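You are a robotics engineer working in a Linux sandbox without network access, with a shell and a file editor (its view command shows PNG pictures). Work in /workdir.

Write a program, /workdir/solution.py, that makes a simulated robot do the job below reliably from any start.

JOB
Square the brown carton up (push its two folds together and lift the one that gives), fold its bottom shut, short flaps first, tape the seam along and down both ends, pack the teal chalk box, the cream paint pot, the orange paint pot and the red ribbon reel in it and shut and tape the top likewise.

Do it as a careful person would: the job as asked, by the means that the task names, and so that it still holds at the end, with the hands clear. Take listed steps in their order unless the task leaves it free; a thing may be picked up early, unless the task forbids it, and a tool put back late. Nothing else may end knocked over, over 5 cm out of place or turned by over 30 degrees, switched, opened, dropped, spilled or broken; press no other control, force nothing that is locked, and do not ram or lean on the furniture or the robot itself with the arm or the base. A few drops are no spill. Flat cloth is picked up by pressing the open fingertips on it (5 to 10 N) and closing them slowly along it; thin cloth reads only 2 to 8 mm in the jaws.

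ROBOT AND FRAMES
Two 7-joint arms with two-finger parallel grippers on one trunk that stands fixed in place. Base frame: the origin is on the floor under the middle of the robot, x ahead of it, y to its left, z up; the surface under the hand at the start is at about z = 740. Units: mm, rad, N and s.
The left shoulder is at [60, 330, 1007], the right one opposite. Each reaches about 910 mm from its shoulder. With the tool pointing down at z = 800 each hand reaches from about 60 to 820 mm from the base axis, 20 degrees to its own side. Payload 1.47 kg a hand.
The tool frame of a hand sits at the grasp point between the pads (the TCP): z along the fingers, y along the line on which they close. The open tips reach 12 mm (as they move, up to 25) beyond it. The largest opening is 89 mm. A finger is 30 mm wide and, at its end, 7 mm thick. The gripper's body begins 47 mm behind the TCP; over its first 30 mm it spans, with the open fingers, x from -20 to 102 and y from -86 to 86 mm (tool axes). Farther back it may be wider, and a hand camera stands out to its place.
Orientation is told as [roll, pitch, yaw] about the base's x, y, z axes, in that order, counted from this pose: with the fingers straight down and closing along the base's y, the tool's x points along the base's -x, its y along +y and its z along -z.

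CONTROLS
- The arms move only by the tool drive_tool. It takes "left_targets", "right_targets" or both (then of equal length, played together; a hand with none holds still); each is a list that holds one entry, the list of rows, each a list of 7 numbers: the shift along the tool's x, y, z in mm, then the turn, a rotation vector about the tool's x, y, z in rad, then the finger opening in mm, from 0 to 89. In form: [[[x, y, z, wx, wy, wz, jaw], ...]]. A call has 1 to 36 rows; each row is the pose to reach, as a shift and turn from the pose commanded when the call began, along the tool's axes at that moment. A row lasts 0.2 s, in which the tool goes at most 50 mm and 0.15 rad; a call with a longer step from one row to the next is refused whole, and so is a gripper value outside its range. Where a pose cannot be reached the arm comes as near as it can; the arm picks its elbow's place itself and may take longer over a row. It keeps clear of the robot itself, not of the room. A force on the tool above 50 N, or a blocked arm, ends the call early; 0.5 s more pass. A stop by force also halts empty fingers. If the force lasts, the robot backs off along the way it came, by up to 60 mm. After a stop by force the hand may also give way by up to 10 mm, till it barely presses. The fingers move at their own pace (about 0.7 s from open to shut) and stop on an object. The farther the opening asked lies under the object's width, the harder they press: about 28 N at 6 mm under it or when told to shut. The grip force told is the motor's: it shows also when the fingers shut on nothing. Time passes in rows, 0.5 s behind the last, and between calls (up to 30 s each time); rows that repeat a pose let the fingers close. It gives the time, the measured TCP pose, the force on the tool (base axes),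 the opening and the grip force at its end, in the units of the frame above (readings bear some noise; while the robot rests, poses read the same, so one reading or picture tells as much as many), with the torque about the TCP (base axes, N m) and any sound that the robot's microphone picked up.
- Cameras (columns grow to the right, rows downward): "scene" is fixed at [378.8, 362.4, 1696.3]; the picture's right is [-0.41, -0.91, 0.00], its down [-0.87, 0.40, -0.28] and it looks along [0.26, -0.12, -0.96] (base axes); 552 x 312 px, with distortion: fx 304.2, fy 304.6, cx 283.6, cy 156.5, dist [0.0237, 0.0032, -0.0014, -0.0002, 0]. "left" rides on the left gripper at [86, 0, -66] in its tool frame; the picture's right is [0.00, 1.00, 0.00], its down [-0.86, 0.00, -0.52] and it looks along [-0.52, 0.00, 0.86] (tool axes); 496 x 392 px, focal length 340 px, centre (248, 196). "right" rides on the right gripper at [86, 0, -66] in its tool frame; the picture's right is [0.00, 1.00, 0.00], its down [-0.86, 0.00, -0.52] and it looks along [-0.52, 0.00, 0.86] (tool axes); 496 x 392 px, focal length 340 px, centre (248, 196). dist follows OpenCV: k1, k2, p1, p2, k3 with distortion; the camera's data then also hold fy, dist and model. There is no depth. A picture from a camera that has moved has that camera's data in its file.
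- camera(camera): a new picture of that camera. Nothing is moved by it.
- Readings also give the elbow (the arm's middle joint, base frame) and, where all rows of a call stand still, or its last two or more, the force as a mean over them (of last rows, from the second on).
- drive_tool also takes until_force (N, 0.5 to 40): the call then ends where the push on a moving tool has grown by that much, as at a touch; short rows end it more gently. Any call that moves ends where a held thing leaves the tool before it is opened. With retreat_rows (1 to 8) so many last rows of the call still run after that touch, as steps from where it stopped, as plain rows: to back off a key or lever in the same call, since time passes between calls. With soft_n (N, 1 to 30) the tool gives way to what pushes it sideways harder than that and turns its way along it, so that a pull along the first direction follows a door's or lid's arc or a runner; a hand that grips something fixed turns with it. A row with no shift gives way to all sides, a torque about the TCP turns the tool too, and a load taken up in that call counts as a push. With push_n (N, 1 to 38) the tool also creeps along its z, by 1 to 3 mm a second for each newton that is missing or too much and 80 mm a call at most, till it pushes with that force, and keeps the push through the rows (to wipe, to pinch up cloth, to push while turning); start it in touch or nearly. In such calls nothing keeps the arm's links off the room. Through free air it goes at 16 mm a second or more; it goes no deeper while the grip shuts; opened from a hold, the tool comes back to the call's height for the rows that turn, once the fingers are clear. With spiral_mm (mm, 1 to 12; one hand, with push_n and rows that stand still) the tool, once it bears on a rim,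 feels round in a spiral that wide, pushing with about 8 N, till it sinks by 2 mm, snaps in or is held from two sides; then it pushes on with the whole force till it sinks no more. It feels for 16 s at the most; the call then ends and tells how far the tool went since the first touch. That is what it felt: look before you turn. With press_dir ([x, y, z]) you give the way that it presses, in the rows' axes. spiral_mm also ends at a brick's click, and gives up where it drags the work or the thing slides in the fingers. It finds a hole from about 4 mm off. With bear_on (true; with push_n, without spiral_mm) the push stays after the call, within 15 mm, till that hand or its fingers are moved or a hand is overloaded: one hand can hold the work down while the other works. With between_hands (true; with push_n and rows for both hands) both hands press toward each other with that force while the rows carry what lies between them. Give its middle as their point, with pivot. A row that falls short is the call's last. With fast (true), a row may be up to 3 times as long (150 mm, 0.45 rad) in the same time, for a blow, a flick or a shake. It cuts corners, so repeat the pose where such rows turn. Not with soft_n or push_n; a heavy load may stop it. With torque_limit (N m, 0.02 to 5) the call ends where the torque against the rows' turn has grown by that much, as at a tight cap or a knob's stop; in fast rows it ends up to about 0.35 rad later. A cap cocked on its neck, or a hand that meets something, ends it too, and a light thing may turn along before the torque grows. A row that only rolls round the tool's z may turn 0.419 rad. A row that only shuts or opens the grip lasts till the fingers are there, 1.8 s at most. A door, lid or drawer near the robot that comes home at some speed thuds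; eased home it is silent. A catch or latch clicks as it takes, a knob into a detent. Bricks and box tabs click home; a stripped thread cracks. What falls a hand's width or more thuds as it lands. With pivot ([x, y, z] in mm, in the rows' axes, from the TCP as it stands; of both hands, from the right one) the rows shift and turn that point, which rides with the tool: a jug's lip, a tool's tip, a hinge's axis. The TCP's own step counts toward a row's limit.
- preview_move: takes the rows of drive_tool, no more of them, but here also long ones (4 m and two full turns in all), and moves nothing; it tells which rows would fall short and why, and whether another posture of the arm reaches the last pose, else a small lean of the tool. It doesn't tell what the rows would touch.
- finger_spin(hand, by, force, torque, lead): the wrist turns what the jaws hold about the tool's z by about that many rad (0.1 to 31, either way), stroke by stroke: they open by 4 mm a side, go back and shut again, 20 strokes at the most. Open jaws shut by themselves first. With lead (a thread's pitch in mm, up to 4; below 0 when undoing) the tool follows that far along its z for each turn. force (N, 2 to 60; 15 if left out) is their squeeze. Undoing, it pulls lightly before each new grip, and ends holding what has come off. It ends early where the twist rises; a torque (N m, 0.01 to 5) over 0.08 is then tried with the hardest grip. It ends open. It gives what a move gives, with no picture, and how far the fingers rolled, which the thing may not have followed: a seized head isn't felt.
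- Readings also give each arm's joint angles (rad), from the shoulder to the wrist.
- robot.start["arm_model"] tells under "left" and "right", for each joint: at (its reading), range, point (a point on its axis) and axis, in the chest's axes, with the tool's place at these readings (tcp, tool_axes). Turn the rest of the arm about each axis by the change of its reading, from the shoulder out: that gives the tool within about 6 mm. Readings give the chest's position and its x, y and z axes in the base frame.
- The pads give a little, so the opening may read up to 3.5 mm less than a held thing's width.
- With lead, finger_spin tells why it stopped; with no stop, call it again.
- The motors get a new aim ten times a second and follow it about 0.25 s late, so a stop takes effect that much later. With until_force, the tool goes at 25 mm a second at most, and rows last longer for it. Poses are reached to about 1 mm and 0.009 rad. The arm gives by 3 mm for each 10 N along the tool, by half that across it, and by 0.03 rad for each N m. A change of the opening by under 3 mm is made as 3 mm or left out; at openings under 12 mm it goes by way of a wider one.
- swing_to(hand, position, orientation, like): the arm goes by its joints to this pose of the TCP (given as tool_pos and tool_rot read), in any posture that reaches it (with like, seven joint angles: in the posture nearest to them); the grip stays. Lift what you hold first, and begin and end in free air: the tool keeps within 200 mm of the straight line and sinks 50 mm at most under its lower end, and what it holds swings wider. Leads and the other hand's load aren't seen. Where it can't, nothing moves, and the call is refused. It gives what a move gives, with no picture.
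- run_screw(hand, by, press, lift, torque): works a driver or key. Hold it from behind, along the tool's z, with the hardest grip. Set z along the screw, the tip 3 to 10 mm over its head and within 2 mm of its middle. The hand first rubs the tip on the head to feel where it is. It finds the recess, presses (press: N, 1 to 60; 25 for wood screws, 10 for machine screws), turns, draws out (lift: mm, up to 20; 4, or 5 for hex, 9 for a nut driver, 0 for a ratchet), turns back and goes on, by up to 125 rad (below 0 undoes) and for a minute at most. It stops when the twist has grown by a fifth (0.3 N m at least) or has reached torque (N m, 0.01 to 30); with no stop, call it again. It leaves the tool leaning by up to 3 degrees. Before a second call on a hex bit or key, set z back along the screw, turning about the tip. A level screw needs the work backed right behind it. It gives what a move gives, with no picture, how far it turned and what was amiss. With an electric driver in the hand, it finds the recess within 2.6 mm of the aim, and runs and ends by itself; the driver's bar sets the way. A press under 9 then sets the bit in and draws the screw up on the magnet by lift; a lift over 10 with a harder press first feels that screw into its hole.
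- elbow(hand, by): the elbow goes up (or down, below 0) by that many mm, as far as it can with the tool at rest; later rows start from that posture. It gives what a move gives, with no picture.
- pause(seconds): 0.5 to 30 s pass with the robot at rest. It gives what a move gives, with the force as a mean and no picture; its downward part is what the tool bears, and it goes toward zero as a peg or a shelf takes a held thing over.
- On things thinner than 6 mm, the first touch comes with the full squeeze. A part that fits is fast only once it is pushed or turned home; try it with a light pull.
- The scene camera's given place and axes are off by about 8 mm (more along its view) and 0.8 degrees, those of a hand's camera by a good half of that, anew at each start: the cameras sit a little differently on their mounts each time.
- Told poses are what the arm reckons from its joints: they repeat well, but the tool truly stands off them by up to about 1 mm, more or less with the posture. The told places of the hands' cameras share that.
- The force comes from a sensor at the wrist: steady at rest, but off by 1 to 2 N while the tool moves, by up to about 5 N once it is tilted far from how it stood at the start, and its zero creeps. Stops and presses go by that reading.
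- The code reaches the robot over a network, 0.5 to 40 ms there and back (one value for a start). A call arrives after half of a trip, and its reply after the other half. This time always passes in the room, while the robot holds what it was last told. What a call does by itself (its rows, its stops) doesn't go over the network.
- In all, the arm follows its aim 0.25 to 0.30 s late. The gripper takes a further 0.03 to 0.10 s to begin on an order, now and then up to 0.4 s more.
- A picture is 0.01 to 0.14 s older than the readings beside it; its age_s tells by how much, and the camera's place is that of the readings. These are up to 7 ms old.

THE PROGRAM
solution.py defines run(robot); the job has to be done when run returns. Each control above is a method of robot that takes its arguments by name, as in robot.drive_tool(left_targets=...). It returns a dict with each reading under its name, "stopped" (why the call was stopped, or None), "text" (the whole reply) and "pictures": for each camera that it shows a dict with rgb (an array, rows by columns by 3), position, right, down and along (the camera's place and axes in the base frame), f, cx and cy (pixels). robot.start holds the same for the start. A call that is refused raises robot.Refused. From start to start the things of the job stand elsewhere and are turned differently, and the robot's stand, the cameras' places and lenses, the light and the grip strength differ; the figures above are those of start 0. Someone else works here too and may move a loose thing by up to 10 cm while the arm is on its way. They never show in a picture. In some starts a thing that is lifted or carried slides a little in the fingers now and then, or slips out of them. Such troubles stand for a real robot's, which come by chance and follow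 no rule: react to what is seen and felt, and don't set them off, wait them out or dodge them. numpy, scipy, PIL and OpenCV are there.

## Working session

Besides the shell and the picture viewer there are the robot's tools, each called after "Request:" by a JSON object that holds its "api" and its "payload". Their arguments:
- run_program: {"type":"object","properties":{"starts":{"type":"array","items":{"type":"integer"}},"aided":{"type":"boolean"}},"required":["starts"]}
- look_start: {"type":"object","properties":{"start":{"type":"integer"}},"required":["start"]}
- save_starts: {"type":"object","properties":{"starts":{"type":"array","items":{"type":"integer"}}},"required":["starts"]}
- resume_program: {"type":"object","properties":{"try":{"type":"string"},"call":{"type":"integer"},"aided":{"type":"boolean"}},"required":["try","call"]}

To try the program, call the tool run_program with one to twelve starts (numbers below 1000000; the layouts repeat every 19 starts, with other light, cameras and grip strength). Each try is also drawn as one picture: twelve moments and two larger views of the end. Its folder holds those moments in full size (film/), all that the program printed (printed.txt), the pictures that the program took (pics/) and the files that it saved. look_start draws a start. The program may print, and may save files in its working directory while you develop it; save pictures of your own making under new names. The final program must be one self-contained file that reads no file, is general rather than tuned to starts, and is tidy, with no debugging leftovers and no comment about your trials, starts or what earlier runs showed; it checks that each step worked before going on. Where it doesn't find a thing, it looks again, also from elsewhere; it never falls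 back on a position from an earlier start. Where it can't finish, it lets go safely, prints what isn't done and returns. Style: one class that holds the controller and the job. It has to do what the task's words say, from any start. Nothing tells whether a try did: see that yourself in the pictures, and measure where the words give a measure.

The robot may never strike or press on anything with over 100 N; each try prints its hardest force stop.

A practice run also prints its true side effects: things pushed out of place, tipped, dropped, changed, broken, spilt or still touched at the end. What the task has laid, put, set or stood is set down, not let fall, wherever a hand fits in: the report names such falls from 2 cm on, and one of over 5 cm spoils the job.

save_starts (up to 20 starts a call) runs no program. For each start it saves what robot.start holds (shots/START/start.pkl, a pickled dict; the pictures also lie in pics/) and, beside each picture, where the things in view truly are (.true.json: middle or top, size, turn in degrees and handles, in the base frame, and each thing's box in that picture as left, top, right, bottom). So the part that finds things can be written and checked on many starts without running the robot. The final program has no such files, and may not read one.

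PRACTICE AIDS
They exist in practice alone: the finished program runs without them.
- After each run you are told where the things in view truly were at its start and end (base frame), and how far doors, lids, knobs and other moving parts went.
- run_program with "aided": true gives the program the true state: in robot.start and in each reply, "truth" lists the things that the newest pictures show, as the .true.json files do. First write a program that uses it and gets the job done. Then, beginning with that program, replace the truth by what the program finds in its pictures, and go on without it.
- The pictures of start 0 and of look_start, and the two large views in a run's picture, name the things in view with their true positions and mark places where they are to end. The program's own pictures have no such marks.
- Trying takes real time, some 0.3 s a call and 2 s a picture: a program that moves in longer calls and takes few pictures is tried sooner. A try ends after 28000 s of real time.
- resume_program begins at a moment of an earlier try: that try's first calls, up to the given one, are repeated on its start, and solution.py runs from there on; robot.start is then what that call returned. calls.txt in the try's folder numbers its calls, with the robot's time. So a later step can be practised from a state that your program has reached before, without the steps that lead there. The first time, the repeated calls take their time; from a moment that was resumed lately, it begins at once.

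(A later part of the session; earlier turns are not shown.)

```bash
cd /workdir; cat src/e_square.py src/f_flaps.py
```

```text
    # Squaring the carton up

    @staticmethod
    def fold_ways(values, height=0.0):
        """Both hands just outside the two folds of the lying tube."""
        middle, u, _ = axes(values, height)
        half = u * (LENGTH / 2 + WIDTH / 2 * cos(values[3]) + 5)
        rise = Z * WIDTH * (sin(values[3]) - sin(FLAT))
        return palm(middle - half, -u, 5), palm(middle + half + rise, u, 15, camera=-1)

    @staticmethod
    def side_way(hand, at, half, pitch, tilt=24.0):
        """A hand on its side of something at (x, y, z, yaw), the fingers raised by pitch from straight down."""
        out = along(at[3] + (90 if hand == 'left' else -90))
        return palm(vec(*at[:3]) + out * half, out, tilt, along(at[3]) * sin(pitch) - Z * cos(pitch))

    def place_for_blank(self):
        """The place nearest to the blank where there is room to open it and to stand it up."""
        def option(place):
            middle, u, v = axes(place)
            leaning = [(*(middle + u * (SLIDE - 189 - rise) + v * b + Z * rise), 1)
                       for rise in (20, 55) for b in range(-120, 121, 20)]
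            opened = (*(middle + u * (SLIDE - 75) + Z * 88), place[2] + 90)
            ways = zip(self.fold_ways((*place, FLAT)), (self.side_way(hand, opened, 140, 40, 36) for hand in HANDS))
            away = np.linalg.norm(place - self.carton[:3])
            cost = (away > 0) * 5 + away / 60 + abs(place[2] + 90) / 6 + abs(place[1] - 50) / 60
            return place, cost, [self.rim_balls(place, 372, 248), leaning], dict(zip(HANDS, ways))

        nearest = max(self.front + 118, 420)
        places = [vec(*place) for place in itertools.product(
            np.arange(nearest, max(nearest + 1, 601), 20), range(-40, 161, 15), range(-104, -75, 7))]
        fine = np.array(list(itertools.product(range(-12, 13, 6), range(-8, 9, 4), range(-4, 5, 2))))
        places = list(self.choose(map(option, places), self.obstacles())[0] + fine)
        if abs(self.carton[2] + 90) < 19 and nearest - 15 < self.carton[0] < 615:
            places.append(self.carton[:3])
        return self.choose(map(option, places), self.obstacles())[0]

    def drag_route(self, goal):
        """Places that the blank passes on its way to a goal, turning where there is room."""
        def option(pivot):
            stops = np.array([self.carton[:3], (*pivot, self.carton[2]), (*pivot, goal[2]), goal])
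            route = [a + (b - a) * part for a, b in zip(stops, stops[1:]) for part in np.arange(1, 9) / 8]
            length = np.linalg.norm(np.diff(stops[:, :2], axis=0), axis=1).sum()
            return route, length / 50, [self.rim_balls(place, 372, 248) for place in route[3:]], {}

        pivots = [goal[:2] + (dx, dy) for dx in range(-60, 41, 20) for dy in range(-80, 81, 20)]
        return self.choose([option(pivot) for pivot in pivots if pivot[0] > self.front + 85], self.obstacles())[0]

    def drag_blank(self, goal):
        """Slides the blank towards a place under the fingertips of both hands."""
        swing = np.clip(wrap(goal[2] - self.carton[2]), -90, 90)
        route = self.drag_route(vec(*goal[:2], self.carton[2] + swing))

        def tips(place, heights):
            yaw = place[2] - self.carton[2] - swing / 2
            return tuple((vec(*place[:2], height) + along(yaw + side) * 95, tool(yaw), 0)
                         for side, height in zip((90, -90), heights))

        above = TABLE + tip_reach(0) + 20 + WIDTH * sin(self.carton[3])
        self.approach(1000, **dict(zip(HANDS, tips(self.carton, (above + 130, above + 130)))))
        self.move_both(tips(self.carton, (above + 50, above + 50)), step=20)
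        self.feel_down(tips(self.carton, (above, above)))
        zero = {hand: self.force(hand) for hand in HANDS}
        if all(self.touch(hand, -Z * 22, 3) for hand in HANDS):
            for hand in HANDS:
                self.press(hand, -Z, 6.5, 0.25, zero[hand])
            heights = [self.aim[hand][0][2] for hand in HANDS]
            self.move_both(*(tips(place, heights) for place in route), step=10, spin=0.06)
            self.carton[:3] = route[-1]
        self.rise(40)

    def rise(self, by):
        self.move_both([raised(self.aim[hand], by) for hand in HANDS], step=20)

    def take_folds(self):
        """Sets the fingertips against the two folds; returns the points where they touch, or None."""
        u = along(self.carton[2])
        self.approach(1000, **dict(zip(HANDS, self.fold_ways(self.carton, 130))))
        self.move_both(self.fold_ways(self.carton, 60), step=20)
        self.feel_down(self.fold_ways(self.carton, 12))
        for hand, way, corner, clear in zip(HANDS, self.fold_ways(self.carton), (3.3, 9.8), (0.5, 2.0)):
            if hand == 'left' or self.carton[3] < FLAT + 2:
                if not self.touch(hand, -Z * 19, 3) or self.aim[hand][0][2] > way[0][2] + corner + 4:
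                    return None
                self.shift(hand, Z * clear)
            else:
                self.shift(hand, -Z * 2.5)
        self.shift('left', u * 5, step=3)
        if not self.touch('right', -u * 25, 4 if self.carton[3] < 15 else 1.5):
            return None
        return [self.aim[hand][0] + self.aim[hand][1] @ vec(side * FINGER_EDGE, 0, tip_reach(60))
                for hand, side in zip(HANDS, (-1, 1))]

    def open_tube(self, left, right, slide):
        """Pushes the folds together and lifts the right one until the walls stand upright."""
        u, start = along(self.carton[2]), max(FLAT, self.carton[3])
        hinge = right - (u * cos(start) + Z * sin(start)) * WIDTH

        def squeezing(angle, preload, tilt, slid):
            lift = 30 * (sin(tilt) - sin(5))
            angle -= math.degrees(math.asin(lift / LENGTH))
            low = left + u * slid * slide + Z * lift
            high = hinge + u * slid * slide + (u * cos(angle) + Z * sin(angle)) * WIDTH - Z * min(2, angle / 20)
            inward = unit(high - low) * preload
            return palm(low + inward * (1, 1, 0), -u, tilt), palm(high - inward, u, 15, camera=-1)

        stages = [(6, 13, 5, 0), (10, 11, 5, 0), (15, 8, 5, 0), (20, 6, 5, 0), (30, 4, 5, 0),
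                  (45, 2, 5, 0.18), (60, 1, 5, 0.45), (75, 1, 9, 0.82), (88, 1, 15, 1)]
        stages = [stage for stage in stages if stage[0] > start]
        stages = [(start, stages[0][1], 5, 0)] * 3 + stages
        if not self.move_both(*(squeezing(*stage) for stage in stages), step=5, spin=0.04):
            return False
        return self.move('right', palm(hinge + u * (slide + 7) + Z * 144.5, u, 15, camera=-1), step=3)

    def bend_past_square(self, corner):
        """The left hand takes over on the upper wall and leans the tube over, so that it springs back to square."""
        u = along(self.carton[2])
        landing = (vec(*corner[:2], TABLE + WIDTH + 2 * CARD + tip_reach(0)) + u * 38, tool(self.carton[2] + 180), 0)
        start = self.aim['left'][0]
        self.move('left', (start - u * 12 - Z * 3, None, 64), (start - u * 28 + Z * 60,), (start - u * 28 + Z * 185,),
                  raised(landing, 20), step=20, rest=4)
        zero = self.force('left')
        self.move('left', raised(landing, -2), step=5, rest=3)
        if not self.press('left', -Z, 11, 0.3, zero, 1.5):
            return
        start = self.aim['right'][0]
        self.move('right', (start + u * 20 + Z * 5, None, 66), (start + u * 40 + Z * 60,), step=10)

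        def arc(first, angles):
            return [(self.aim['left'][0] + (u * (cos(a) - cos(first)) + Z * (sin(a) - sin(first))) * WIDTH,)
                    for a in angles]

        self.move('left', *arc(87, range(89, 138, 2)), step=6, rest=4, push_n=11)
        self.sync()
        self.shift('left', Z * 2)
        self.move('left', *arc(135, range(132, 94, -3)), step=8)
        self.shift('left', Z * 25, step=5)

    def square_up(self):
        for _ in range(10):
            if 74 < self.carton[3] < 108:
                return
            flat = self.carton[3] < 12
            goal = self.place_for_blank() if flat else self.carton[:3]
            guesses = [self.carton]
            if not np.array_equal(goal, self.carton[:3]):
                self.drag_blank(goal)
            else:
                slide = SLIDE if flat else 0.0
                folds = self.take_folds()
                if folds and self.open_tube(*folds, slide):
                    u = along(self.carton[2])
                    self.bend_past_square(folds[0] + u * slide)
                    guesses = [(*(folds[0] + u * (slide + 105 + 75 * cos(corner)))[:2], self.carton[2], corner)
                               for corner, in FORMS[lying_tube]]
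                self.rise(50)
            self.find_carton(lying_tube, *guesses, spread=(20, 20, 8, 10 if len(guesses) > 1 or not flat else 0.5))
        raise Unfinished("the carton didn't open")

    # Turning the carton

    def place_for_carton(self):
        """The place with room for folding, taping, turning over and packing."""
        def option(place):
            floor, u, v = axes(place)
            ring = [(*(floor + along(a) * 138 + Z * 10), 2) for a in range(0, 360, 10)]
            roll = [(*(floor + u * (198 + 45 * cos(a)) + v * b + Z * (147 + 45 * sin(a))), 9)
                    for a in (-90, -60, -30, 0, 30) for b in (-16, 16)]
            ways = {hand: [self.side_way(hand, (*(floor + Z * rise), yaw), half, -45) for rise, yaw, half in (
                (124, 0, 135), (113, place[2], 100), (51, place[2], 100))] for hand in HANDS}
            ways['left'] += [self.packing_way(name, place) for name in GOODS]
            ways['right'] += [gun_pose(GUN_SEAT, floor + u * s + Z * (level + h), u, slope) for level in (103, 175)
                              for s, h, slope in ((137, 30, 88), (120, -62, 88), (-134, -12, 34), (-120, -55, 34))]
            cost = abs(place[0] - 510) / 25 + abs(place[1] - 45) / 25 + abs(place[2] + 14) / 2 + abs(floor @ v - 175) / 20
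            return place, cost, [ring, roll], ways

        nearest = max(self.front + 110, 440)
        places = itertools.product(np.arange(nearest, max(nearest + 1, 571), 15), range(0, 121, 15), (-10, -14, -18))
        # The taping arm clears the robot's body only where the seam's line passes it on the left.
        places = [vec(*place) for place in places if 140 < vec(*place[:2], 0) @ along(place[2] + 90) < 210]
        return self.choose(map(option, places), self.obstacles())[0]

    def rows_through(self, ways):
        return [row for a, b in zip(ways, ways[1:]) for row in self.between(a, b, self.rows_for(a, b, 25, 0.1))]

    def carrying_style(self, hand, stages, half, angle):
        """The hand's easiest way points through stages (place, part done, gap), as a function of the squeeze."""
        def style(pitch, first, last):
            def way(at, part, gap):
                raising = pitch + angle * (0.5 - part) / (2 if gap > 30 else 1)
                return self.side_way(hand, at, half + gap, raising, first + (last - first) * min(1, part * 1.2))
            return lambda squeeze=0.0: [way(at, part, gap or -squeeze) for at, part, gap in stages]

        def merit(ways):
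            first, rows = ways()[0], self.rows_through(ways())
            q = self.inverse(hand, *first[:2])
            if q is None:
                return -2000
            ease, _, course = self.best_posture(hand, first, q, rows)
            balls = [self.hand_balls(*row) for row in rows] + [self.arm_balls(hand, q) for q in course[::3]]
            return ease + 2 * min(15, self.gap(np.vstack(balls), self.obstacles()))

        best = (-np.inf, None)
        for values in itertools.product((0, -10, -20, 10) if angle else (0, 15, -15, 30, -30), (24, 36, 48), (24, 36)):
            if best[0] < 28:
                best = max(best, (merit(style(*values)), style(*values)), key=lambda pair: pair[0])
        return best[1]

    def carry(self, start, end, half, height, angle=0, clear=22.0):
        """Takes the carton between both hands from start to end, (x, y, z, yaw), and tips its far side down by angle."""
        up, side = vec(0, 0, 1, 0), along(start[3] + 90)
        high = [vec(*at[:2], height, at[3]) for at in (start, end)]
        stages = [(start + up * 150, 0, 35), (start + up * 50, 0, clear), (start, 0, clear), (start, 0, 0)]
        stages += [(high[0] + (high[1] - high[0]) * k / 12, k / 12, 0) for k in range(13)]
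        stages += [(end + up * 5, 1, 0), (end, 1, 0), (end, 1, 3), (end, 1, 22), (end + up * 130, 1, 35)]
        styles = [self.carrying_style(hand, stages, half, angle) for hand in HANDS]

        def pairs(first, last, squeeze=0.0):
            return list(zip(*(ways(squeeze) for ways in styles)))[first:last]

        def distance(pair):
            return sum(self.rows_for(self.aim[hand], way, 1, 0.01) for hand, way in zip(HANDS, pair))

        self.ensure(self.fly(1050, **dict(zip(HANDS, pairs(0, 1)[0]))), "the carton can't be reached")
        for hand, ways in zip(HANDS, styles):
            self.set_elbow(hand, self.rows_through(ways()))
        self.check_carton(*HANDS)
        squeeze, force = -1.0, 0.0
        try:
            self.feel_down(*pairs(1, 3))
            self.move_both(*pairs(2, 3), rest=3)
            zero = self.force('left') - self.force('right')
            self.move_both(*pairs(3, 4, -2), step=6)
            while force < 7.5 and squeeze < 11:
                squeeze += np.clip((9 - force) * 0.5, 1, 3)
                self.move_both(*pairs(3, 4, squeeze), step=2, rest=3)
                force = (self.force('left') - self.force('right') - zero) @ side / 2
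            self.ensure(force > 5, "the hands didn't get hold of the carton")
            self.ensure(self.move_both(*pairs(4, -4, squeeze), step=12, spin=0.07), "the carton couldn't be carried")
        except Unfinished:
            passed = pairs(0, -4, squeeze)
            self.move_both(*passed[np.argmin([distance(pair) for pair in passed])::-1], step=10, spin=0.07)
            raise
        self.move_both(*pairs(-4, -2, squeeze), step=2)
        self.move_both(*pairs(-2, None), step=15)

    def find_carried(self, shape, values):
        self.earlier = (self.shape, self.carton)
        self.shape, self.carton = shape, vec(*values)
        self.find_carton(shape, values)
        self.earlier = None

    def stand_up(self):
        """Stands the tube on its top flaps, bottom up."""
        if self.shape is lying_tube:
            self.square_up()
            self.station = self.place_for_carton()
            x, y, yaw, corner = self.carton
            self.carry(vec(x, y, TABLE + CARD + sin(corner) * WIDTH / 2, yaw + 90),
                       vec(*self.station[:2], TABLE + WAIST[standing_tube], 0), 113.5, TABLE + 155, 90,
                       18 + WIDTH / 2 * abs(cos(corner)))
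            self.find_carried(standing_tube, (*self.station[:2], -90, *OPEN))

    def bring_to_station(self):
        """Sets the carton on its place; from far round it is first held by its ends and turned halfway."""
        level = TABLE + WAIST[self.shape] + 10
        halfway = sum(heading(self.station - self.chain[hand]['point'][0]) for hand in HANDS) / 2 - 45
        for _ in range(4):
            place = self.carton[:3]
            if np.linalg.norm(place[:2] - self.station[:2]) < 14 and abs(place[2] - self.station[2]) < 3:
                return
            across, half, goal = (90, 113.5, halfway) if place[2] < halfway - 5 else (0, 78.5, self.station[2])
            self.carry(vec(*place[:2], level, place[2] + across), vec(*self.station[:2], level, goal + across),
                       half, level + 12)
            self.find_carried(self.shape, (*self.station[:2], goal, *self.carton[3:]))
        raise Unfinished("the carton couldn't be brought to its place")

    def turn_over(self):
        """Tips the carton onto its far end and from there onto its taped bottom."""
        for before, after, form in ((standing_tube, carton_on_end, ()), (carton_on_end, upright_carton, OPEN)):
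            if self.shape is before:
                self.carry(vec(*self.carton[:2], TABLE + WAIST[before], self.carton[2]),
                           vec(*self.station[:2], TABLE + WAIST[after], self.station[2]), 78.5, TABLE + 178, 90)
                self.find_carried(after, (*self.station, *form))

    # Folding the flaps

    def fold_flaps(self):
        """Folds the short flaps and holds them down while the long ones are folded over them."""
        top, u, v = axes(self.carton, WAIST[self.shape] + HEIGHT / 2)
        yaw = self.carton[2]

        def far_short(fold, lever, off=0.0, lift=0.0):
            """The left hand's far finger draws the flap in; its near finger ends on the other short flap."""
            rotation = tool(yaw - 90, 10)
            point = (top + u * LENGTH / 2 + v * 30 + Z * (lift - CARD) + (Z * cos(fold) - u * sin(fold)) * lever
                     + (u * cos(fold) + Z * sin(fold)) * (CARD + off))
            return point - u * 44.5 - rotation @ vec(-15, 0, tip_reach(89)), rotation, 89

        def near_short(fold, lever, off=0.0, lift=0.0):
            hinge = top - u * LENGTH / 2 - v * 15 + Z * (lift - CARD)
            return on_flap(hinge, -u, fold, lever, turn(u, 10) @ palm_frame(-u, 30), 0, off)

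        def right_edge(fold, sunk=0.0):
            """The fingers' ends bear on the flap's edge, which keeps the carton from sliding."""
            edge = (Z * cos(fold) + v * sin(fold)) * (FLAP + 1 - sunk) + (Z * sin(fold) - v * cos(fold)) * CARD
            return top - v * WIDTH / 2 - u * 84 + edge - palm_frame(-v, 30) @ vec(2, 0, tip_reach(0)), palm_frame(-v, 30), 0

        def right_long(fold, lever, off=0.0, lift=0.0):
            return on_flap(top - v * WIDTH / 2 - u * 84 + Z * lift, -v, fold, lever, palm_frame(-v, 30), 0, off)

        def left_long(fold, lever, off=0.0, lift=0.0):
            rotation = frame(-Z * cos(30) - v * sin(30), u)
            return on_flap(top + v * WIDTH / 2 - u * 80 + Z * lift, v, fold, lever, rotation, 0, off)

        self.approach(1060, left=far_short(0, 68, 10, 90), right=near_short(0, 60, 15, 90))
        self.feel_down((far_short(0, 68, 10), near_short(0, 60, 12)))
        stages = ((0, 68, 0, 60), (8, 66, 10, 56), (16, 64, 22, 52), (26, 63, 36, 48), (38, 62, 52, 44),
                  (50, 62, 68, 42), (62, 63, 84, 40), (78, 64, 94, 40), (96, 65, 96, 40))
        self.move_both(*((far_short(*stage[:2]), near_short(*stage[2:])) for stage in stages), step=5)
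        self.move('right', near_short(96, 40, 30), near_short(96, 20, 100), raised(right_edge(0), 50), raised(right_edge(0), 8),
                  step=25, rest=2)
        zero = self.force('right')
        self.move('right', raised(right_edge(0), 1), step=4)
        self.ensure(self.press('right', -Z, 5, 0.4, zero, 2), "the long flap isn't where it should be")
        sunk = self.aim['right'][0][2] - right_edge(0)[0][2] + 2
        self.move('right', *(raised(right_edge(fold, 3.5), sunk) for fold in range(4, 49, 4)), step=4)
        self.move('left', far_short(96, 65, 0, 40), (far_short(96, 65, 0, 110)[0] + v * 30,), step=20)
        self.move('right', *(right_long(*stage) for stage in ((56, 62), (64, 55), (75, 50), (91, 50))), step=5)
        self.move('left', left_long(0, 68, 25, 60), left_long(0, 68, 12))
        spiral = ((0, 68), (8, 65), (16, 62), (24, 59), (32, 56), (42, 53), (52, 51), (62, 50), (75, 50), (91, 50))
        self.move('left', *(left_long(*stage) for stage in spiral), step=5, rest=2)
        self.move_both(*((left_long(*stage), right_long(*stage))
                         for stage in ((70, 50), (45, 50), (30, 50, 10), (30, 50, 30, 60))), step=10)

    def shut(self):
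        self.bring_to_station()
        if self.carton[5] < 28:
            self.fold_flaps()
            self.find_carton(self.shape, *((*self.carton[:3], *form) for form in (FOLDED, SHORT_FOLDED)),
                             spread=(15, 15, 6, 2, 5, 10))
            self.ensure(self.carton[5] > 28, "the flaps didn't fold")

    def hold_flaps(self):
        """Closes the left hand's fingers on both long flaps until they lie flat, and presses on them."""
        top, u, _ = axes(self.carton, WAIST[self.shape] + HEIGHT / 2)
        rotation = tool(self.carton[2], 25)

        def closing(fold):
            opening = min(89.0, WIDTH - 2 * (58 * sin(fold) - CARD * cos(fold)))
            point = top - u * 80 + Z * (58 * cos(fold) + CARD * sin(fold))
            return point - rotation @ vec(-15, 0, tip_reach(opening)), rotation, opening

        self.approach(1080, left=(*raised(closing(40), 90)[:2], 89))
        zero = self.force('left')
        self.ensure(self.move('left', (*closing(40)[:2], 89), step=5, until_force=7), "the long flaps stand too high")
        self.move('left', *(closing(fold) for fold in range(42, 91, 4)), step=4)
        self.press('left', -Z, 16, 0.5, zero)
```

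```bash
cd /workdir; cat src/g_tape.py src/h_pack.py; ls dev; cat dev/mkdev.sh; cat dev/hook.py 2>/dev/null
```

```text
    # Taping

    def gun_ways(self, slid=0.0):
        """The hand on the lying gun's handle, with the handle lifted, and on the way to standing the gun on its nose.

        slid is how far the gun has slid out of the fingers.
        """
        place = self.places['gun']
        middle, u, v = axes(place, GUN_HEIGHT)
        grip, nose = (middle + turn(Z, place[2]) @ point for point in (GUN_GRIP - X * slid, NOSE))
        arms = [turn(v, 27 + more) @ (grip - nose) for more in range(0, 36, 5)]
        lifted = vec(*grip[:2], nose[2] + arms[0][2])
        drawn = u * np.clip(np.linalg.norm((grip - self.chain['right']['point'][0])[:2]) - 500, 0, 100)
        tipping = [(lifted + arm - arms[0] - drawn * k / 7, tool(place[2], 20 - 5 * k), 0) for k, arm in enumerate(arms)]
        return (grip, tool(place[2], 20), 20), (lifted, tool(place[2], 20), 20), tipping[1:]

    def measure_seat(self):
        """Notes how the gun sits in the fingers, where it may have slid, by where the hub of its roll shows."""
        position, rotation = self.pose('right')

        def hub(values):
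            basis = rotation @ tool(0, values[3]).T
            return placed(GUN[1:2], position - basis @ values[:3], basis)

        views = [{**self.view('right'), 'darkest': -9}]
        for back, lean in itertools.product((0, 12, -10, 24, 36), (45, 35, 55)):
            values, share = self.fit(hub, (*(GUN_SEAT[0] - X * back), lean), (10, 3, 4, 4), views, (40, 20, 10, 4))
            if share > 0.7:
                self.seat = (vec(values[0], GUN_SEAT[0][1], values[2]), tool(0, values[3]))
                return
        raise Unfinished("the tape gun doesn't sit in the hand as it should")

    def take_gun(self):
        for _ in range(5):
            grip, lifted, tipping = self.gun_ways()
            views = self.look(1060, right=(grip[0] + Z * 130, grip[1], 89))
            place = self.spot_gun(views)
            if place is None or np.linalg.norm(place - self.places['gun']) > 15:
                self.find('gun')
                continue
            self.places['gun'] = place
            grip, lifted, tipping = self.gun_ways()
            self.move('right', (grip[0] + Z * 50, grip[1], 46), step=20)
            if self.move('right', grip[:2], step=4, until_force=6):
                self.grip('right', 20)
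                if 17 < self.width('right') < 26:
                    self.move('right', lifted, step=6)
                    self.grip('right', 0)
                    if self.width('right') > 15:
                        self.held['right'], self.seat = ('tape gun', self.width('right')), GUN_SEAT
                        self.move('right', *tipping, step=10, spin=0.05)
                        self.fly(pace=0.5, right=self.within_reach('right', raised(self.aim['right'], 60)))
                        return
            self.grip('right', 46)
            self.shift('right', Z * 80, step=15)
            self.find('gun')
        raise Unfinished("the tape gun couldn't be picked up")

    def put_gun_back(self):
        grip, lifted, tipping = self.gun_ways(GUN_SEAT[0][0] - self.seat[0][0])
        self.fly(990, 0.6, right=raised(tipping[-1], 25))
        self.move('right', *tipping[::-1], (lifted[0] - Z * 8, lifted[1]), step=6, spin=0.05)
        self.held.pop('right')
        self.grip('right', 20)
        self.move('right', grip, step=6)
        self.grip('right', 46)
        self.shift('right', Z * 100, step=20)

    def roller_way(self, s, h, slope, aside=0.0):
        """The hand with the roller at s along the seam, h over the carton's top and aside to the seam's left."""
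        top, u, v = axes(self.carton, WAIST[self.shape] + HEIGHT / 2 + CARD)
        return gun_pose(self.seat, top + u * s + v * aside + Z * h, u, slope)

    def lay_tape(self):
        """Rolls tape up the far wall, along the seam and down the near wall, and cuts it there."""
        top, u, v = axes(self.carton, WAIST[self.shape] + HEIGHT / 2 + CARD)

        def roll(*stages, step=8, spin=0.08, **options):
            ways = [self.roller_way(*stage) for stage in stages]
            self.ensure(self.move('right', *ways, step=step, spin=spin, rest=3, **options), "the tape gun didn't get along")
            return self.force('right') - zero

        def wall_press(side, h, slope, s, give):
            for _ in range(5):
                missing = 5.2 - side * roll((side * s, h, slope), step=4) @ u
                if abs(missing) < 0.3:
                    break
                s -= np.clip(missing * give, -7, 7)
            self.ensure(missing < 1.2, "the tape gun didn't meet the carton's wall")
            return s

        zero = self.force('right')
        roll((137, 30, 88), step=15)
        roll((137, -62, 88), until_force=6)
        zero = self.force('right')
        s = wall_press(1, -62, 88, 118, 2.3)
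        roll((s, -8, 88))
        roll(*((s + ds, h, 88) for ds, h in ((0.5, 0.6), (1.5, 4), (2.2, 7), (1.3, 9), (-1.4, 10.5), (-5.5, 11))), step=4)
        level = 14.5
        for s, slope in ((103, 88), (103, 88), (80, 86), (55, 84), (20, 70), (-30, 60), (-70, 55), (-108, 50)):
            give = 0.45 + 2.1 * cos(slope + 9) ** 2
            level += (roll((s, level - 7.5 * give, slope))[2] - 7.5) * give
            if s == 55:
                start = self.aim['left'][0]
                self.move('left', (start + Z * 30, None, 44), (start + Z * 60 + v * 170,), step=25)
        rotation = frame(-Z * cos(20) - v * sin(20), u)
        corner = (top + v * 45 + u * 30 - rotation @ vec(0, -9, tip_reach(0)), rotation, 0)
        self.move('left', raised(corner, 60), raised(corner, 6), step=20, rest=3)
        self.press('left', -Z, 15, 0.4, self.force('left'), 6)
        roll((-112, 24, 50), (-132, 14, 36), (-134, -12, 34), step=6, spin=0.05)
        zero = self.force('right')
        s = wall_press(-1, -12, 34, 121.5, 1.4)
        for h in (-30, -55):
            s -= (5.2 + roll((-s, h, 34)) @ u) * 1.4
        self.heard = []
        for slope in range(38, 63, 4):
            if np.linalg.norm(roll((-s, -55, slope))) > 9 or any('snap' in sound for sound in self.heard):
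                break

    def withdraw_gun(self):
        """Takes the gun off the carton, lets go of the carton and brings the gun to its right side."""
        top, u, v = axes(self.carton, WAIST[self.shape] + HEIGHT / 2 + CARD)
        basis = self.aim['right'][1] @ self.seat[1].T
        s, aside, h = (self.aim['right'][0] + basis @ (ROLLER - self.seat[0]) - top) @ np.column_stack([u, v, Z])
        slope = math.degrees(math.acos(basis[:, 0] @ u))
        if h < 0:
            s, h = np.sign(s) * 152, h + 10
        self.move('right', self.roller_way(s, h, slope, aside), self.roller_way(s, 45, slope, aside), step=15)
        self.shift('left', Z * 60, step=20)
        self.park('left')
        self.move('right', self.roller_way(max(s, 40), 50, 80, -170), step=20, spin=0.06)

    def tape_shows(self, views):
        """Whether these pictures show tape along the seam, and new ones show it down both ends."""
        top, u, v = axes(self.carton, WAIST[self.shape] + HEIGHT / 2 + CARD)

        def covered(view, points):
            return np.mean(self.sample(self.likeness(view, 'orange'), self.project(view, np.array(points)), 0) > 0.6)

        walls = [[top + u * side * (LENGTH / 2 + CARD) - Z * h for h in range(12, 45, 4)] for side in (-1, 1)]
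        aslant = frame(v * sin(50) - Z * cos(50), u)
        ends = self.look(1100, left=viewpoint(walls[0][0], self.carton[2] + 132, 45, 300), right=self.within_reach(
            'right', (walls[1][0] + aslant @ (vec(155, 0, -225) - CAMERA_PLACE), aslant, 89)))
        self.shown = [max(covered(view, [top + u * s for s in range(-100, 101, 10)]) for view in views + ends)]
        self.shown += [covered(view, wall) for view, wall in zip(ends, walls)]
        return min(self.shown) > 0.75

    def tape(self):
        self.shut()
        self.park('left')
        self.take_gun()
        self.hold_flaps()
        self.ensure(self.fly(1000, 0.6, right=self.roller_way(137, 30, 88, -170)), "the tape gun can't be brought to the carton")
        self.measure_seat()
        self.ensure(self.seat[0][0] > GUN_SEAT[0][0] - 18, "the tape gun has slid too far")
        try:
            self.lay_tape()
        finally:
            self.withdraw_gun()
        self.measure_seat()
        self.put_gun_back()
        views = self.find_carton(self.shape, *((*self.carton[:3], *form) for form in (TAPED, FOLDED)),
                                 spread=(15, 15, 6, 2, 1, 2))
        self.ensure(self.tape_shows(views), "the tape doesn't run along the seam and down both ends")

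    # Packing

    @staticmethod
    def packing_way(name, place):
        """The hand where it lets go of one of the goods in the carton."""
        grip, lean, offset, yaw, floor, opening = PACKING[name]
        point, u, _ = axes(place, floor + grip)
        return point + u * offset, tool(place[2] + yaw, lean), opening

    @staticmethod
    def grasps(name, place, step):
        """Options for gripping one of the goods at a place as it is held in the carton."""
        _, length, width, _ = GOODS[name]
        grip, lean = PACKING[name][:2]
        for yaw in (place[2], place[2] + 180) if length > width else range(0, 360, step):
            way = (axes(place, grip)[0], tool(yaw, lean), width + 18)
            yield way, abs(wrap(yaw)) / 45, [], {'left': [way, raised(way, 110)]}

    def around(self, name):
        return self.obstacles(name) + [(*self.carton[:3], 116, 81, 0, 920)]

    def draw_in(self, name):
        """Slides one of the goods under the fingertips to where the hand can take it."""
        _, length, width, height = GOODS[name]
        place, options = self.places[name], []
        for bearing, distance in itertools.product(range(150, 301, 25), (45, 70, 100, 130)):
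            by = along(bearing) * distance
            swept = [self.rim_balls(place + by * part, length, width) * (1, 1, 1, -8) for part in (0.4, 0.7, 1)]
            options += [(by, cost + distance / 20, swept, ways) for _, cost, _, ways in self.grasps(name, place + by, 45)]
        by, _ = self.choose(options, self.around(name), 24)
        options = []
        for yaw, lean in itertools.product(range(0, 360, 30), (0, -15, 15, -30, 30, -45, 45)):
            rotation = tool(yaw, lean)
            way = (axes(place, height)[0] - rotation @ vec(-FINGER_EDGE * np.sign(lean), 0, tip_reach(0)), rotation, 0)
            options.append((way, abs(lean) / 8 + abs(wrap(yaw)) / 60, [],
                            {'left': [raised(way, 50), (way[0] + by, rotation, 0)]}))
        way, room = self.choose(options, self.around(name), 24)
        self.ensure(room > 0 and self.fly(1000, left=raised(way, 40)), f"the {name} is out of reach")
        self.move('left', raised(way, 7), step=10, rest=2)
        zero = self.force('left')
        if self.touch('left', -Z * 14, 2.5):
            self.press('left', -Z, 6, 0.3, zero)
            self.shift('left', by, step=8)
            self.places[name] = place + by
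        self.shift('left', Z * 50, step=15)

    def pick(self, name):
        width = GOODS[name][2]
        for _ in range(8):
            way, room = self.choose(self.grasps(name, self.places[name], 10), self.around(name))
            if room < 7:
                self.draw_in(name)
                self.find(name)
                continue
            place = self.spot(name, self.look(1000, left=raised(way, 110)))
            if place is None or np.linalg.norm((place - self.places[name])[:2]) > 12:
                self.find(name)
                continue
            self.places[name] = place
            way, _ = self.choose(self.grasps(name, place, 10), self.around(name))
            self.fly(left=raised(way, 50))
            if self.move('left', way, step=5, until_force=5):
                self.grip('left', 0)
                if abs(self.width('left') - width) < 6:
                    self.held['left'], self.taken = (name, self.width('left')), way
                    self.shift('left', Z * 30, step=6, rest=2)
                    return
                self.grip('left', way[2])
            self.shift('left', Z * 80, step=15)
            self.find(name)
        raise Unfinished(f"the {name} couldn't be picked up")

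    def set_down(self, way):
        """Lowers what the left hand holds until it stands at a way point, and lets go of it."""
        self.ensure(self.move('left', (way[0] + Z * 10,), step=10, until_force=5), "something is in the way")
        self.touch('left', -Z * 18, 2.5)
        del self.held['left']
        self.grip('left', way[2])
        self.move('left', (vec(*way[0][:2], 985),), step=15)

    def put_in(self, name):
        way = self.packing_way(name, self.carton)
        self.ensure(self.fly(990, 0.8, left=(vec(*way[0][:2], 985), way[1], 0)), f"the {name} can't be brought over the carton")
        self.check_carton('right')
        self.set_down(way)
        del self.places[name]

    def pack(self):
        self.bring_to_station()
        self.fly(1080, right=viewpoint(axes(self.carton, 80)[0], -85, 42, 450))
        for name in GOODS:
            if name in self.places:
                self.pick(name)
                self.put_in(name)
        self.find_carton(self.shape, self.carton)

    # The whole job

    def let_go(self):
        """Puts back what the hands hold and takes them clear."""
        self.sync()
        if 'left' in self.held:
            self.fly(990, 0.8, left=(*raised(self.taken, 60)[:2], 0))
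            self.set_down(self.taken)
        if self.aim['left'][0][2] < 1000:
            self.shift('left', Z * 60, step=15)
        if 'right' in self.held:
            self.put_gun_back()

    def attempt(self, step):
        """Does a step; after trouble it lets go, looks for the carton afresh and tries again."""
        for left in range(4, -1, -1):
            try:
                if left < 4 and self.shape:
                    self.let_go()
                    self.find_carton_afresh()
                return step()
            except (Unfinished, self.robot.Refused):
                if not left:
                    raise

    def work(self):
        steps = [('finding the things', self.survey), ('squaring the carton up', self.square_up),
                 ('standing it up', self.stand_up),
                 ('shutting the bottom', self.shut), ('taping the bottom', self.tape),
                 ('turning it over', self.turn_over), ('packing', self.pack),
                 ('shutting the top', self.shut), ('taping the top', self.tape)]
        for index, (_, step) in enumerate(steps):
            try:
                self.attempt(step)
            except (Unfinished, self.robot.Refused) as trouble:
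                print(f'Stopped: {trouble}. Not done: ' + ', '.join(name for name, _ in steps[index:]) + '.')
                break
        with contextlib.suppress(Unfinished, self.robot.Refused):
            self.let_go()
            self.park(*HANDS)


def run(robot):
    CartonJob(robot).work()
an.py
base.py
c1.py
col.py
e1.py
e10.py
e11.py
e12.py
e13.py
e14.py
e15.py
e16.py
e17.py
e18.py
e19.py
e2.py
e20.py
e21.py
e22.py
e23.py
e24.py
e25.py
e26.py
e27.py
e3.py
e4.py
e5.py
e6.py
e7.py
e8.py
e9.py
hook.py
lg.sh
lgs.sh
mk.sh
mkdev.sh
mont.py
mv.sh
off.py
pk.py
shut.py
t1.py
t10.py
t11.py
t12.py
t13.py
t14.py
t15.py
t16.py
t17.py
t18.py
t19.py
t2.py
t20.py
t21.py
t3.py
t4.py
t5.py
t6.py
t7.py
t8.py
t9.py
vis.py
#!/bin/bash
# mkdev.sh 'python body of run(robot)'
cd /workdir; for f in src/*.py; do cat $f; done > solution.py; cat dev/hook.py >> solution.py
python3 - "$1" <<'P' >> solution.py
import sys
print('def run(robot):'); print('    try:')
for l in sys.argv[1].split('\n'): print('        '+l)
print('    except Exception: log(*[l for l in traceback.format_exc().split(chr(10)) if chr(94) not in l][-5:])')
P
python3 -m py_compile solution.py

import types, builtins, pickle, time, sys, traceback
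np.set_printoptions(precision=1, suppress=True, linewidth=200)
def log(*a):
    with open('log.txt', 'a') as f: builtins.print(*a, file=f)
def caller():
    f = sys._getframe(2); out = []
    while f and len(out) < 2:
        n = f.f_code.co_name
        if n not in ('play', 'move', 'move_both', 'shift', 'note', 'fly', 'look', 'wrapped', 'touch', 'press', 'grip', '<listcomp>', '<genexpr>', 'roll'): out.append(n)
        f = f.f_back
    return '<'.join(out)
I = lambda v: np.round(v).astype(int)
class Dev(CartonJob):
    verbose = ()
    def __init__(s, robot):
        s.n = 0; s.truth = {}; s.lt = []; s.np = 0
        s.keep(robot.start)
        super().__init__(robot)
        inner = robot.swing_to
        def swing_to(**k):
            q = s.joints(k['hand'])
            try: r = inner(**k)
            except robot.Refused as e: log('  #%d REFUSED' % s.n, k['hand'], I(q * 10), I(vec(*k['like']) * 10), str(e)[:90]); raise
            if np.abs(vec(*r[k['hand'] + '_joint angles']) - k['like']).max() > .15: log('  #%d SWING' % s.n, k['hand'], I(q * 10), I(vec(*k['like']) * 10), I(vec(*r[k['hand'] + '_joint angles']) * 10))
            return r
        s.robot = types.SimpleNamespace(**{n: getattr(robot, n) for n in ('start', 'drive_tool', 'camera', 'Refused', 'pause', 'elbow', 'preview_move')}, swing_to=swing_to)
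    def keep(s, rep):
        s.lt = rep.get('truth') or []
        for t in s.lt: s.truth[t['name']] = t
    def note(s, rep):
        s.n += 1; s.keep(rep); who = caller()
        if rep.get('stopped') and 'as much as was asked' not in rep['stopped']: log('  #%d STOP' % s.n, who, rep['stopped'][:90])
        for l in rep['text'].split('\n'):
            if 'out of reach' in l: log('  #%d SHORT' % s.n, who, l[:5], l[l.find('row'):][:130])
        for k in rep:
            if 'hardest' in k and rep[k] != s.__dict__.get('hard'): s.hard = rep[k]; log('  #%d >>' % s.n, who, k, rep[k], I(vec(*rep['left_elbow'])), I(vec(*rep['right_elbow'])))
        r = super().note(rep)
        if 'lay_tape' in who: s.__dict__.setdefault('rips', []).append({None: '.'}.get(rep.get('heard') or None) or ''.join(w[0] for w in rep['heard'].split(', ')) + ' '); s.q1 = max(s.__dict__.get('q1', 0), abs(s.joints('right')[0]))
        if s.side:
            m = s.wall_room(s.joints('left'))
            if m < 20: log('  #%d WALL %.0f' % (s.n, m), who, I(s.joints('left') * 10), I(s.pose('left')[0]))
        if 'set_elbow' in who: s.swings = s.__dict__.get('swings', 0) + 1
        big = max(np.linalg.norm(s.force(h)) for h in HANDS) > 32
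        if big or any(v in who for v in s.verbose) or (rep.get('heard') and 'rip' not in rep['heard']):
            log('  #%d' % s.n, who[:12], 'S' if rep['stopped'] else '', *['%s%s F%s w%.0f' % (h[0], I(s.pose(h)[0]), s.force(h), s.width(h)) for h in HANDS], rep.get('heard') or '', s.cs())
        return r
    def cs(s):
        T = {t['name']: t for t in s.lt}; c = T.get('brown carton')
        a = ' '.join('%s%s=%.0f' % (n[13], {'bott': 'B', 'top ': 'T', 'wall': 'W'}[n.split(' ', 3)[3][:4]], t['now']) for n, t in sorted(T.items()) if 'now' in t and n.startswith('brown carton') and abs(t['now']) >= 1 and 'back wall' not in n and 'right wall' not in n)
        return ('C%s y%d t%d ' % (I(c['centre']), c['yaw'], c['tilt']) if c else '') + a
    def view(s, hand):
        rep = s.robot.camera(camera=hand); s.n += 1; s.keep(rep); p = rep['pictures'][hand]
        pickle.dump((dict(p), s.lt, {k: v for k, v in s.now.items() if k.startswith(('left', 'right'))}, s.mount, s.grey), open('v_%03d%s.pkl' % (s.n, hand[0]), 'wb'))
        return s.develop(hand, p)
    def fit(s, shape, *a, **k):
        r = super().fit(shape, *a, **k); s.share = r[1]; s.last = r[0]; s.__dict__.setdefault('shares', []).append(round(float(r[1]), 2)); return r
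    def belied(s, *a):
        s.bel = super().belied(*a); return s.bel
    def locate(s, *a, **k):
        s.shares = []; return super().locate(*a, **k)
    def state(s):
        pickle.dump({k: (v.__name__ if k == 'shape' and v else v) for k, v in s.__dict__.items() if k not in ('earlier', 'robot', 'now', 'lt', 'truth', 'move', 'move_both')}, open('s_%03d.pkl' % s.n, 'wb'))
def spy(name, show):
    inner = getattr(CartonJob, name)
    def wrapped(s, *a, **k):
        try: r = inner(s, *a, **k)
        except Exception as e:
            if not getattr(e, 'told', 0): log('#%d' % s.n, name, 'RAISED', repr(e), '%.2f %.2f' % (s.__dict__.get('share', 0), s.__dict__.get('bel', 0)), s.cs()); e.told = 1
            raise
        log('#%d' % s.n, name, *show(s, r, *a)); s.state(); return r
    setattr(Dev, name, wrapped)
def thing(s, name):
    t = s.truth.get('red tape gun' if name == 'gun' else name)
    return (I(t['centre']), t.get('yaw'), t.get('tilt')) if t else None
def err(s, name):
    t = s.truth.get('red tape gun' if name == 'gun' else name); p = s.places.get(name)
    return None if t is None or p is None else '%s%s' % (name[:3], I(np.r_[p[:2] - t['centre'][:2], wrap(2 * (p[2] - t['yaw'])) / 2 if name[:3] in ('gun', 'tea') else 0]))
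def seat_truth(s):
    g = [t for t in s.lt if t['name'] == 'red tape gun']
    if not g: return None
    p, R = s.pose('right'); c = R.T @ (vec(*g[0]['centre']) - p); h = R.T @ (vec(*g[0]['handles'][0]) - p); d = c - h
    ga = math.degrees(math.atan2(d[2], d[0])); RG = tool(0, ga)
    return '%.1f %s' % (ga, (-RG @ c + vec(-93.8, -17, 0) - RG @ h) / 2)
spy('survey', lambda s, r: (s.carton, s.front, s.side, s.leaflet, *[err(s, n) for n in s.places]))
spy('find_carton', lambda s, r, *a: (s.shape.__name__, s.carton, s.shares, s.cs()))
spy('place_for_blank', lambda s, r: (r,))
spy('place_for_carton', lambda s, r: (r,))
spy('take_folds', lambda s, r: (r and round((r[1] - r[0]) @ along(s.carton[2])),))
spy('carry', lambda s, r, *a: (True, I(s.joints('left') * 10), I(s.joints('right') * 10), 'swings', s.__dict__.get('swings')))
spy('find', lambda s, r, n: (n, r, err(s, n)))
spy('take_gun', lambda s, r: (s.places['gun'], seat_truth(s)))
spy('measure_seat', lambda s, r: (s.seat[0], '%.1f' % math.degrees(math.atan2(s.seat[1][0, 2], -s.seat[1][2, 2])), '%.2f' % s.share, 'true', seat_truth(s), I(s.joints('right') * 10)))
spy('put_gun_back', lambda s, r: (thing(s, 'gun'),))
spy('tape_shows', lambda s, r, *a: (np.round(s.shown, 2).tolist(),))
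spy('check_carton', lambda s, r, *a: ('%.2f' % s.bel,))
spy('let_go', lambda s, r: ())
for n in ('square_up', 'stand_up', 'shut', 'tape', 'turn_over', 'pack'): spy(n, lambda s, r: ('OK',))
spy('pick', lambda s, r, n: (n, s.width('left'), I(s.joints('left') * 10)))
spy('put_in', lambda s, r, n: (n, thing(s, n), s.cs()))
for n in ('fold_flaps', 'hold_flaps'): spy(n, lambda s, r: (s.cs(),))
spy('lay_tape', lambda s, r: (''.join(s.__dict__.pop('rips')), 'q1=%.1f' % s.__dict__.pop('q1')))
def restore(j, path):
    d = pickle.load(open(path, 'rb')); d['shape'] = globals().get(d['shape']); j.__dict__.update(d)
def resumed(robot, run, n):
    robot.start['arm_model'] = pickle.load(open('/workdir/sv/%s/start.pkl' % (int(run.split('start')[1]) % 19), 'rb'))['arm_model']
    j = Dev(robot); restore(j, '/workdir/runs/%s/s_%03d.pkl' % (run, n)); return j
def split_moves(j):
    mv, mb = j.move, j.move_both
    def move(hand, *ways, **k): return all([mv(hand, w, **k) for w in ways])
    def move_both(*pairs, **k): return all([mb(p, **k) for p in pairs])
    j.move, j.move_both = move, move_both
```

```bash
cd /workdir; ls runs | tail -20; cat dev/an.py; cat dev/off.py; cat dev/t21.py
```

```text
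064_start16
064_start8
065_start15
066_start15
066_start16
067_start0
067_start13
067_start2
067_start3
067_start6
067_start7
068_start7
069_start1
069_start10
069_start11
069_start22
069_start26
069_start4
069_start5
069_start9
import sys,glob,re
runs=sorted(glob.glob('/workdir/runs/*')); last=sys.argv[1] if len(sys.argv)>1 else runs[-1].split('/')[-1][:3]
for d in [r for r in runs if r.split('/')[-1].startswith(last)]:
    out=[]; tapes=[]; mx=0; lo=1
    try: L=open(d+'/log.txt').read().split('\n')
    except OSError: L=[]
    for l in L:
        l=re.sub(r' [a-z][BT]=(90|-?[12])\b','',l); l=re.sub(r' lW=(89|90|91)| t90|array','',l); l=re.sub(' +',' ',l).replace('find_carton','fc')
        w=l.split()
        if len(w)<2: continue
        if 'RAISED' in l or not l.startswith('#'):
            if ' snap ' in l and 'lay_tape' in l: continue
            out.append(l[:190]); continue
        k=w[1]
        if k=='check_carton': mx=max(mx,float(w[2])); continue
        if k=='tape_shows': tapes.append(''.join(w[2:])); continue
        if k=='fc':
            sh=max(map(float,re.findall(r'\] \[([^\]]*)\]',l)[0].split(','))); lo=min(lo,sh)
            if 'lying' in l and 4<float(re.findall(r'\[([^\]]*)\]',l)[0].split()[3])<76: out.append(l[:70])
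            elif sh<0.56: out.append(l[:150])
            continue
        if k=='measure_seat':
            if float(re.findall(r'-?[\d.]+',l.split('[')[1])[0])<-64: out.append(l[:90])
            continue
        if k=='put_in':
            if not l.count(', 0) '): out.append(l[:120])
            continue
        if k=='survey':
            e=[abs(int(x)) for m in re.findall(r'[a-z]{3}\[([^\]]*)\]',l) for x in m.split()]
            out.append(l[:l.find(')')+1]+' err %d'%max(e or [0])); continue
        if k in('find','place_for_carton','lay_tape'): out.append(l[:90])
    print('==',d.split('/')[-1],*tapes,'belied<=%.2f share>=%.2f'%(mx,lo)); print('\n'.join(out[:int(sys.argv[2]) if len(sys.argv)>2 else 25]))
    p=open(d+'/printed.txt').read().strip()
    if p: print('PRINTED',p[-300:])
# offline harness
import sys,pickle,time,types,glob
sys.path.insert(0,'/workdir/dev')
import numpy as np
np.set_printoptions(precision=1,suppress=True,linewidth=200)
src=''.join(open(f).read()+'\n\n' for f in sorted(glob.glob('/workdir/src/*.py')))
exec(compile(src,'all','exec'),globals())
open('/tmp/all.py','w').write(src)
def job(i):
    r=types.SimpleNamespace(start=pickle.load(open(f'/workdir/sv/{i}/start.pkl','rb'))); j=CartonJob(r)
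    j.V={}
    for n in ('L1','R1','L2','R2','L3','R3'):
        p=pickle.load(open(f'/workdir/sv/{i}/v_{n}.pkl','rb'))[0]; j.V[n]=j.develop('left' if n[0]=='L' else 'right',p); j.V[n]['rgb']=p['rgb']
    j.T=pickle.load(open(f'/workdir/sv/{i}/truth.pkl','rb')); return j
def true_blank(T):
    loc={'front bottom flap':(0,-86),'front top flap':(0,86),'back bottom flap':(150,-86),'back top flap':(150,86),'back wall':(150,0),'left wall':(-35,0),'left bottom flap':(-35,-82),'left top flap':(-35,82)}
    P=[(loc[k],T['brown carton '+k]['centre'][:2]) for k in loc if 'brown carton '+k in T]
    a=np.array([complex(*p[0]) for p in P])-75; b=np.array([complex(*p[1]) for p in P])
    r=np.vdot(a-a.mean(),b-b.mean()); r/=abs(r); c=b.mean()-r*a.mean(); return vec(c.real,c.imag,np.degrees(np.angle(r)))
def draw(j,view,bodies,sc=2,reach=3):
    im=cv2.resize(view['rgb'][:,:,::-1],None,fx=sc,fy=sc,interpolation=cv2.INTER_CUBIC)
    for c,m in j.outline(view,bodies):
        for p in m[:,5:7]: cv2.circle(im,tuple(np.round((p+.5)*sc-.5).astype(int).tolist()),1,(255,0,0),-1)
    for p in j.edges(view,bodies,reach)[0][:,5:7]: im[min(int((p[1]+.5)*sc),im.shape[0]-1),min(int((p[0]+.5)*sc),im.shape[1]-1)]=(0,255,0)
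    return im
def mont(ims,cols):
    h=max(i.shape[0] for i in ims); w=max(i.shape[1] for i in ims); M=np.zeros((h*((len(ims)+cols-1)//cols),w*cols,3),np.uint8)
    for k,i in enumerate(ims): M[k//cols*h:k//cols*h+i.shape[0],k%cols*w:k%cols*w+i.shape[1]]=i if i.ndim==3 else i[...,None]
    cv2.imwrite('/workdir/pics/m.png',M)
def cal(i):
    import os
    j=job(i); V=j.V; f=f'/workdir/sv/{i}/cal.pkl'
    if os.path.exists(f): j.mount,j.blank=pickle.load(open(f,'rb')); return j
    a,q=j.fit(flat_blank,true_blank(j.T),(50,50,20),[V['L1'],V['R1']],(20,12,6))
    j.blank,q2=j.fit(flat_blank,a,(50,50,20),list(V.values()),(8,5,3,3),calibrate=True)
    pickle.dump((j.mount,j.blank),open(f,'wb')); return j
def load(j,f):
    p,T,rd,mount,grey=pickle.load(open(f,'rb')); j.now={**j.now,**rd}; j.mount=mount; j.grey=dict(grey); h='left' if f.endswith('l.pkl') else 'right'
    v=j.develop(h,p); v['rgb']=p['rgb']; v['T']={t['name']:t for t in T}; return v
def room(i):
    j=job(i); r=pickle.load(open(f'/workdir/sv/{i}/room.pkl','rb'))
    j.front,j.side,j.leaflet,j.carton,j.places=r['front'],r['side'],r['leaflet'],vec(*r['blank']),r['places']; return j
I=lambda v: np.round(v).astype(int)
from off import *
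np.set_printoptions(precision=2)
j=room(3); j.side=482; j.station=st=vec(485,60,-14)
f=sorted(glob.glob('/workdir/runs/067_start3/v_09[0-9]l.pkl')+glob.glob('/workdir/runs/067_start3/v_08[5-9]l.pkl')); print(f)
q0=vec(*pickle.load(open(f[1],'rb'))[2]['left_joint angles']); print(q0)
rs=j.carrying_style
class Done(Exception): pass
def spy(h,stages,half,angle):
    w=rs(h,stages,half,angle); W=w(); rows=j.rows_through(W)
    C=j.rehearse(h,[q0],rows)
    for q in C[::4]: print(q,'%.0f'%j.wall_room(q),I(j.forward(h,q)[0]))
    print(C[-1],j.wall_room(C[-1]))
    e,ch,C=j.best_posture(h,W[0],j.inverse(h,*W[0][:2]),rows); print(e,C[0],C[-1],j.wall_room(C[-1]))
    e,ch,C=j.best_posture(h,W[0],q0,rows); print(e,ch,C[-1],j.wall_room(C[-1]))
    for c in j.postures(h,*W[0][:2],q0): print(len(c),c[-1])
    raise Done
j.carrying_style=spy
try: j.carry(vec(*st[:2],874,0),vec(*st[:2],874,50),113.5,886)
except Done: pass
```

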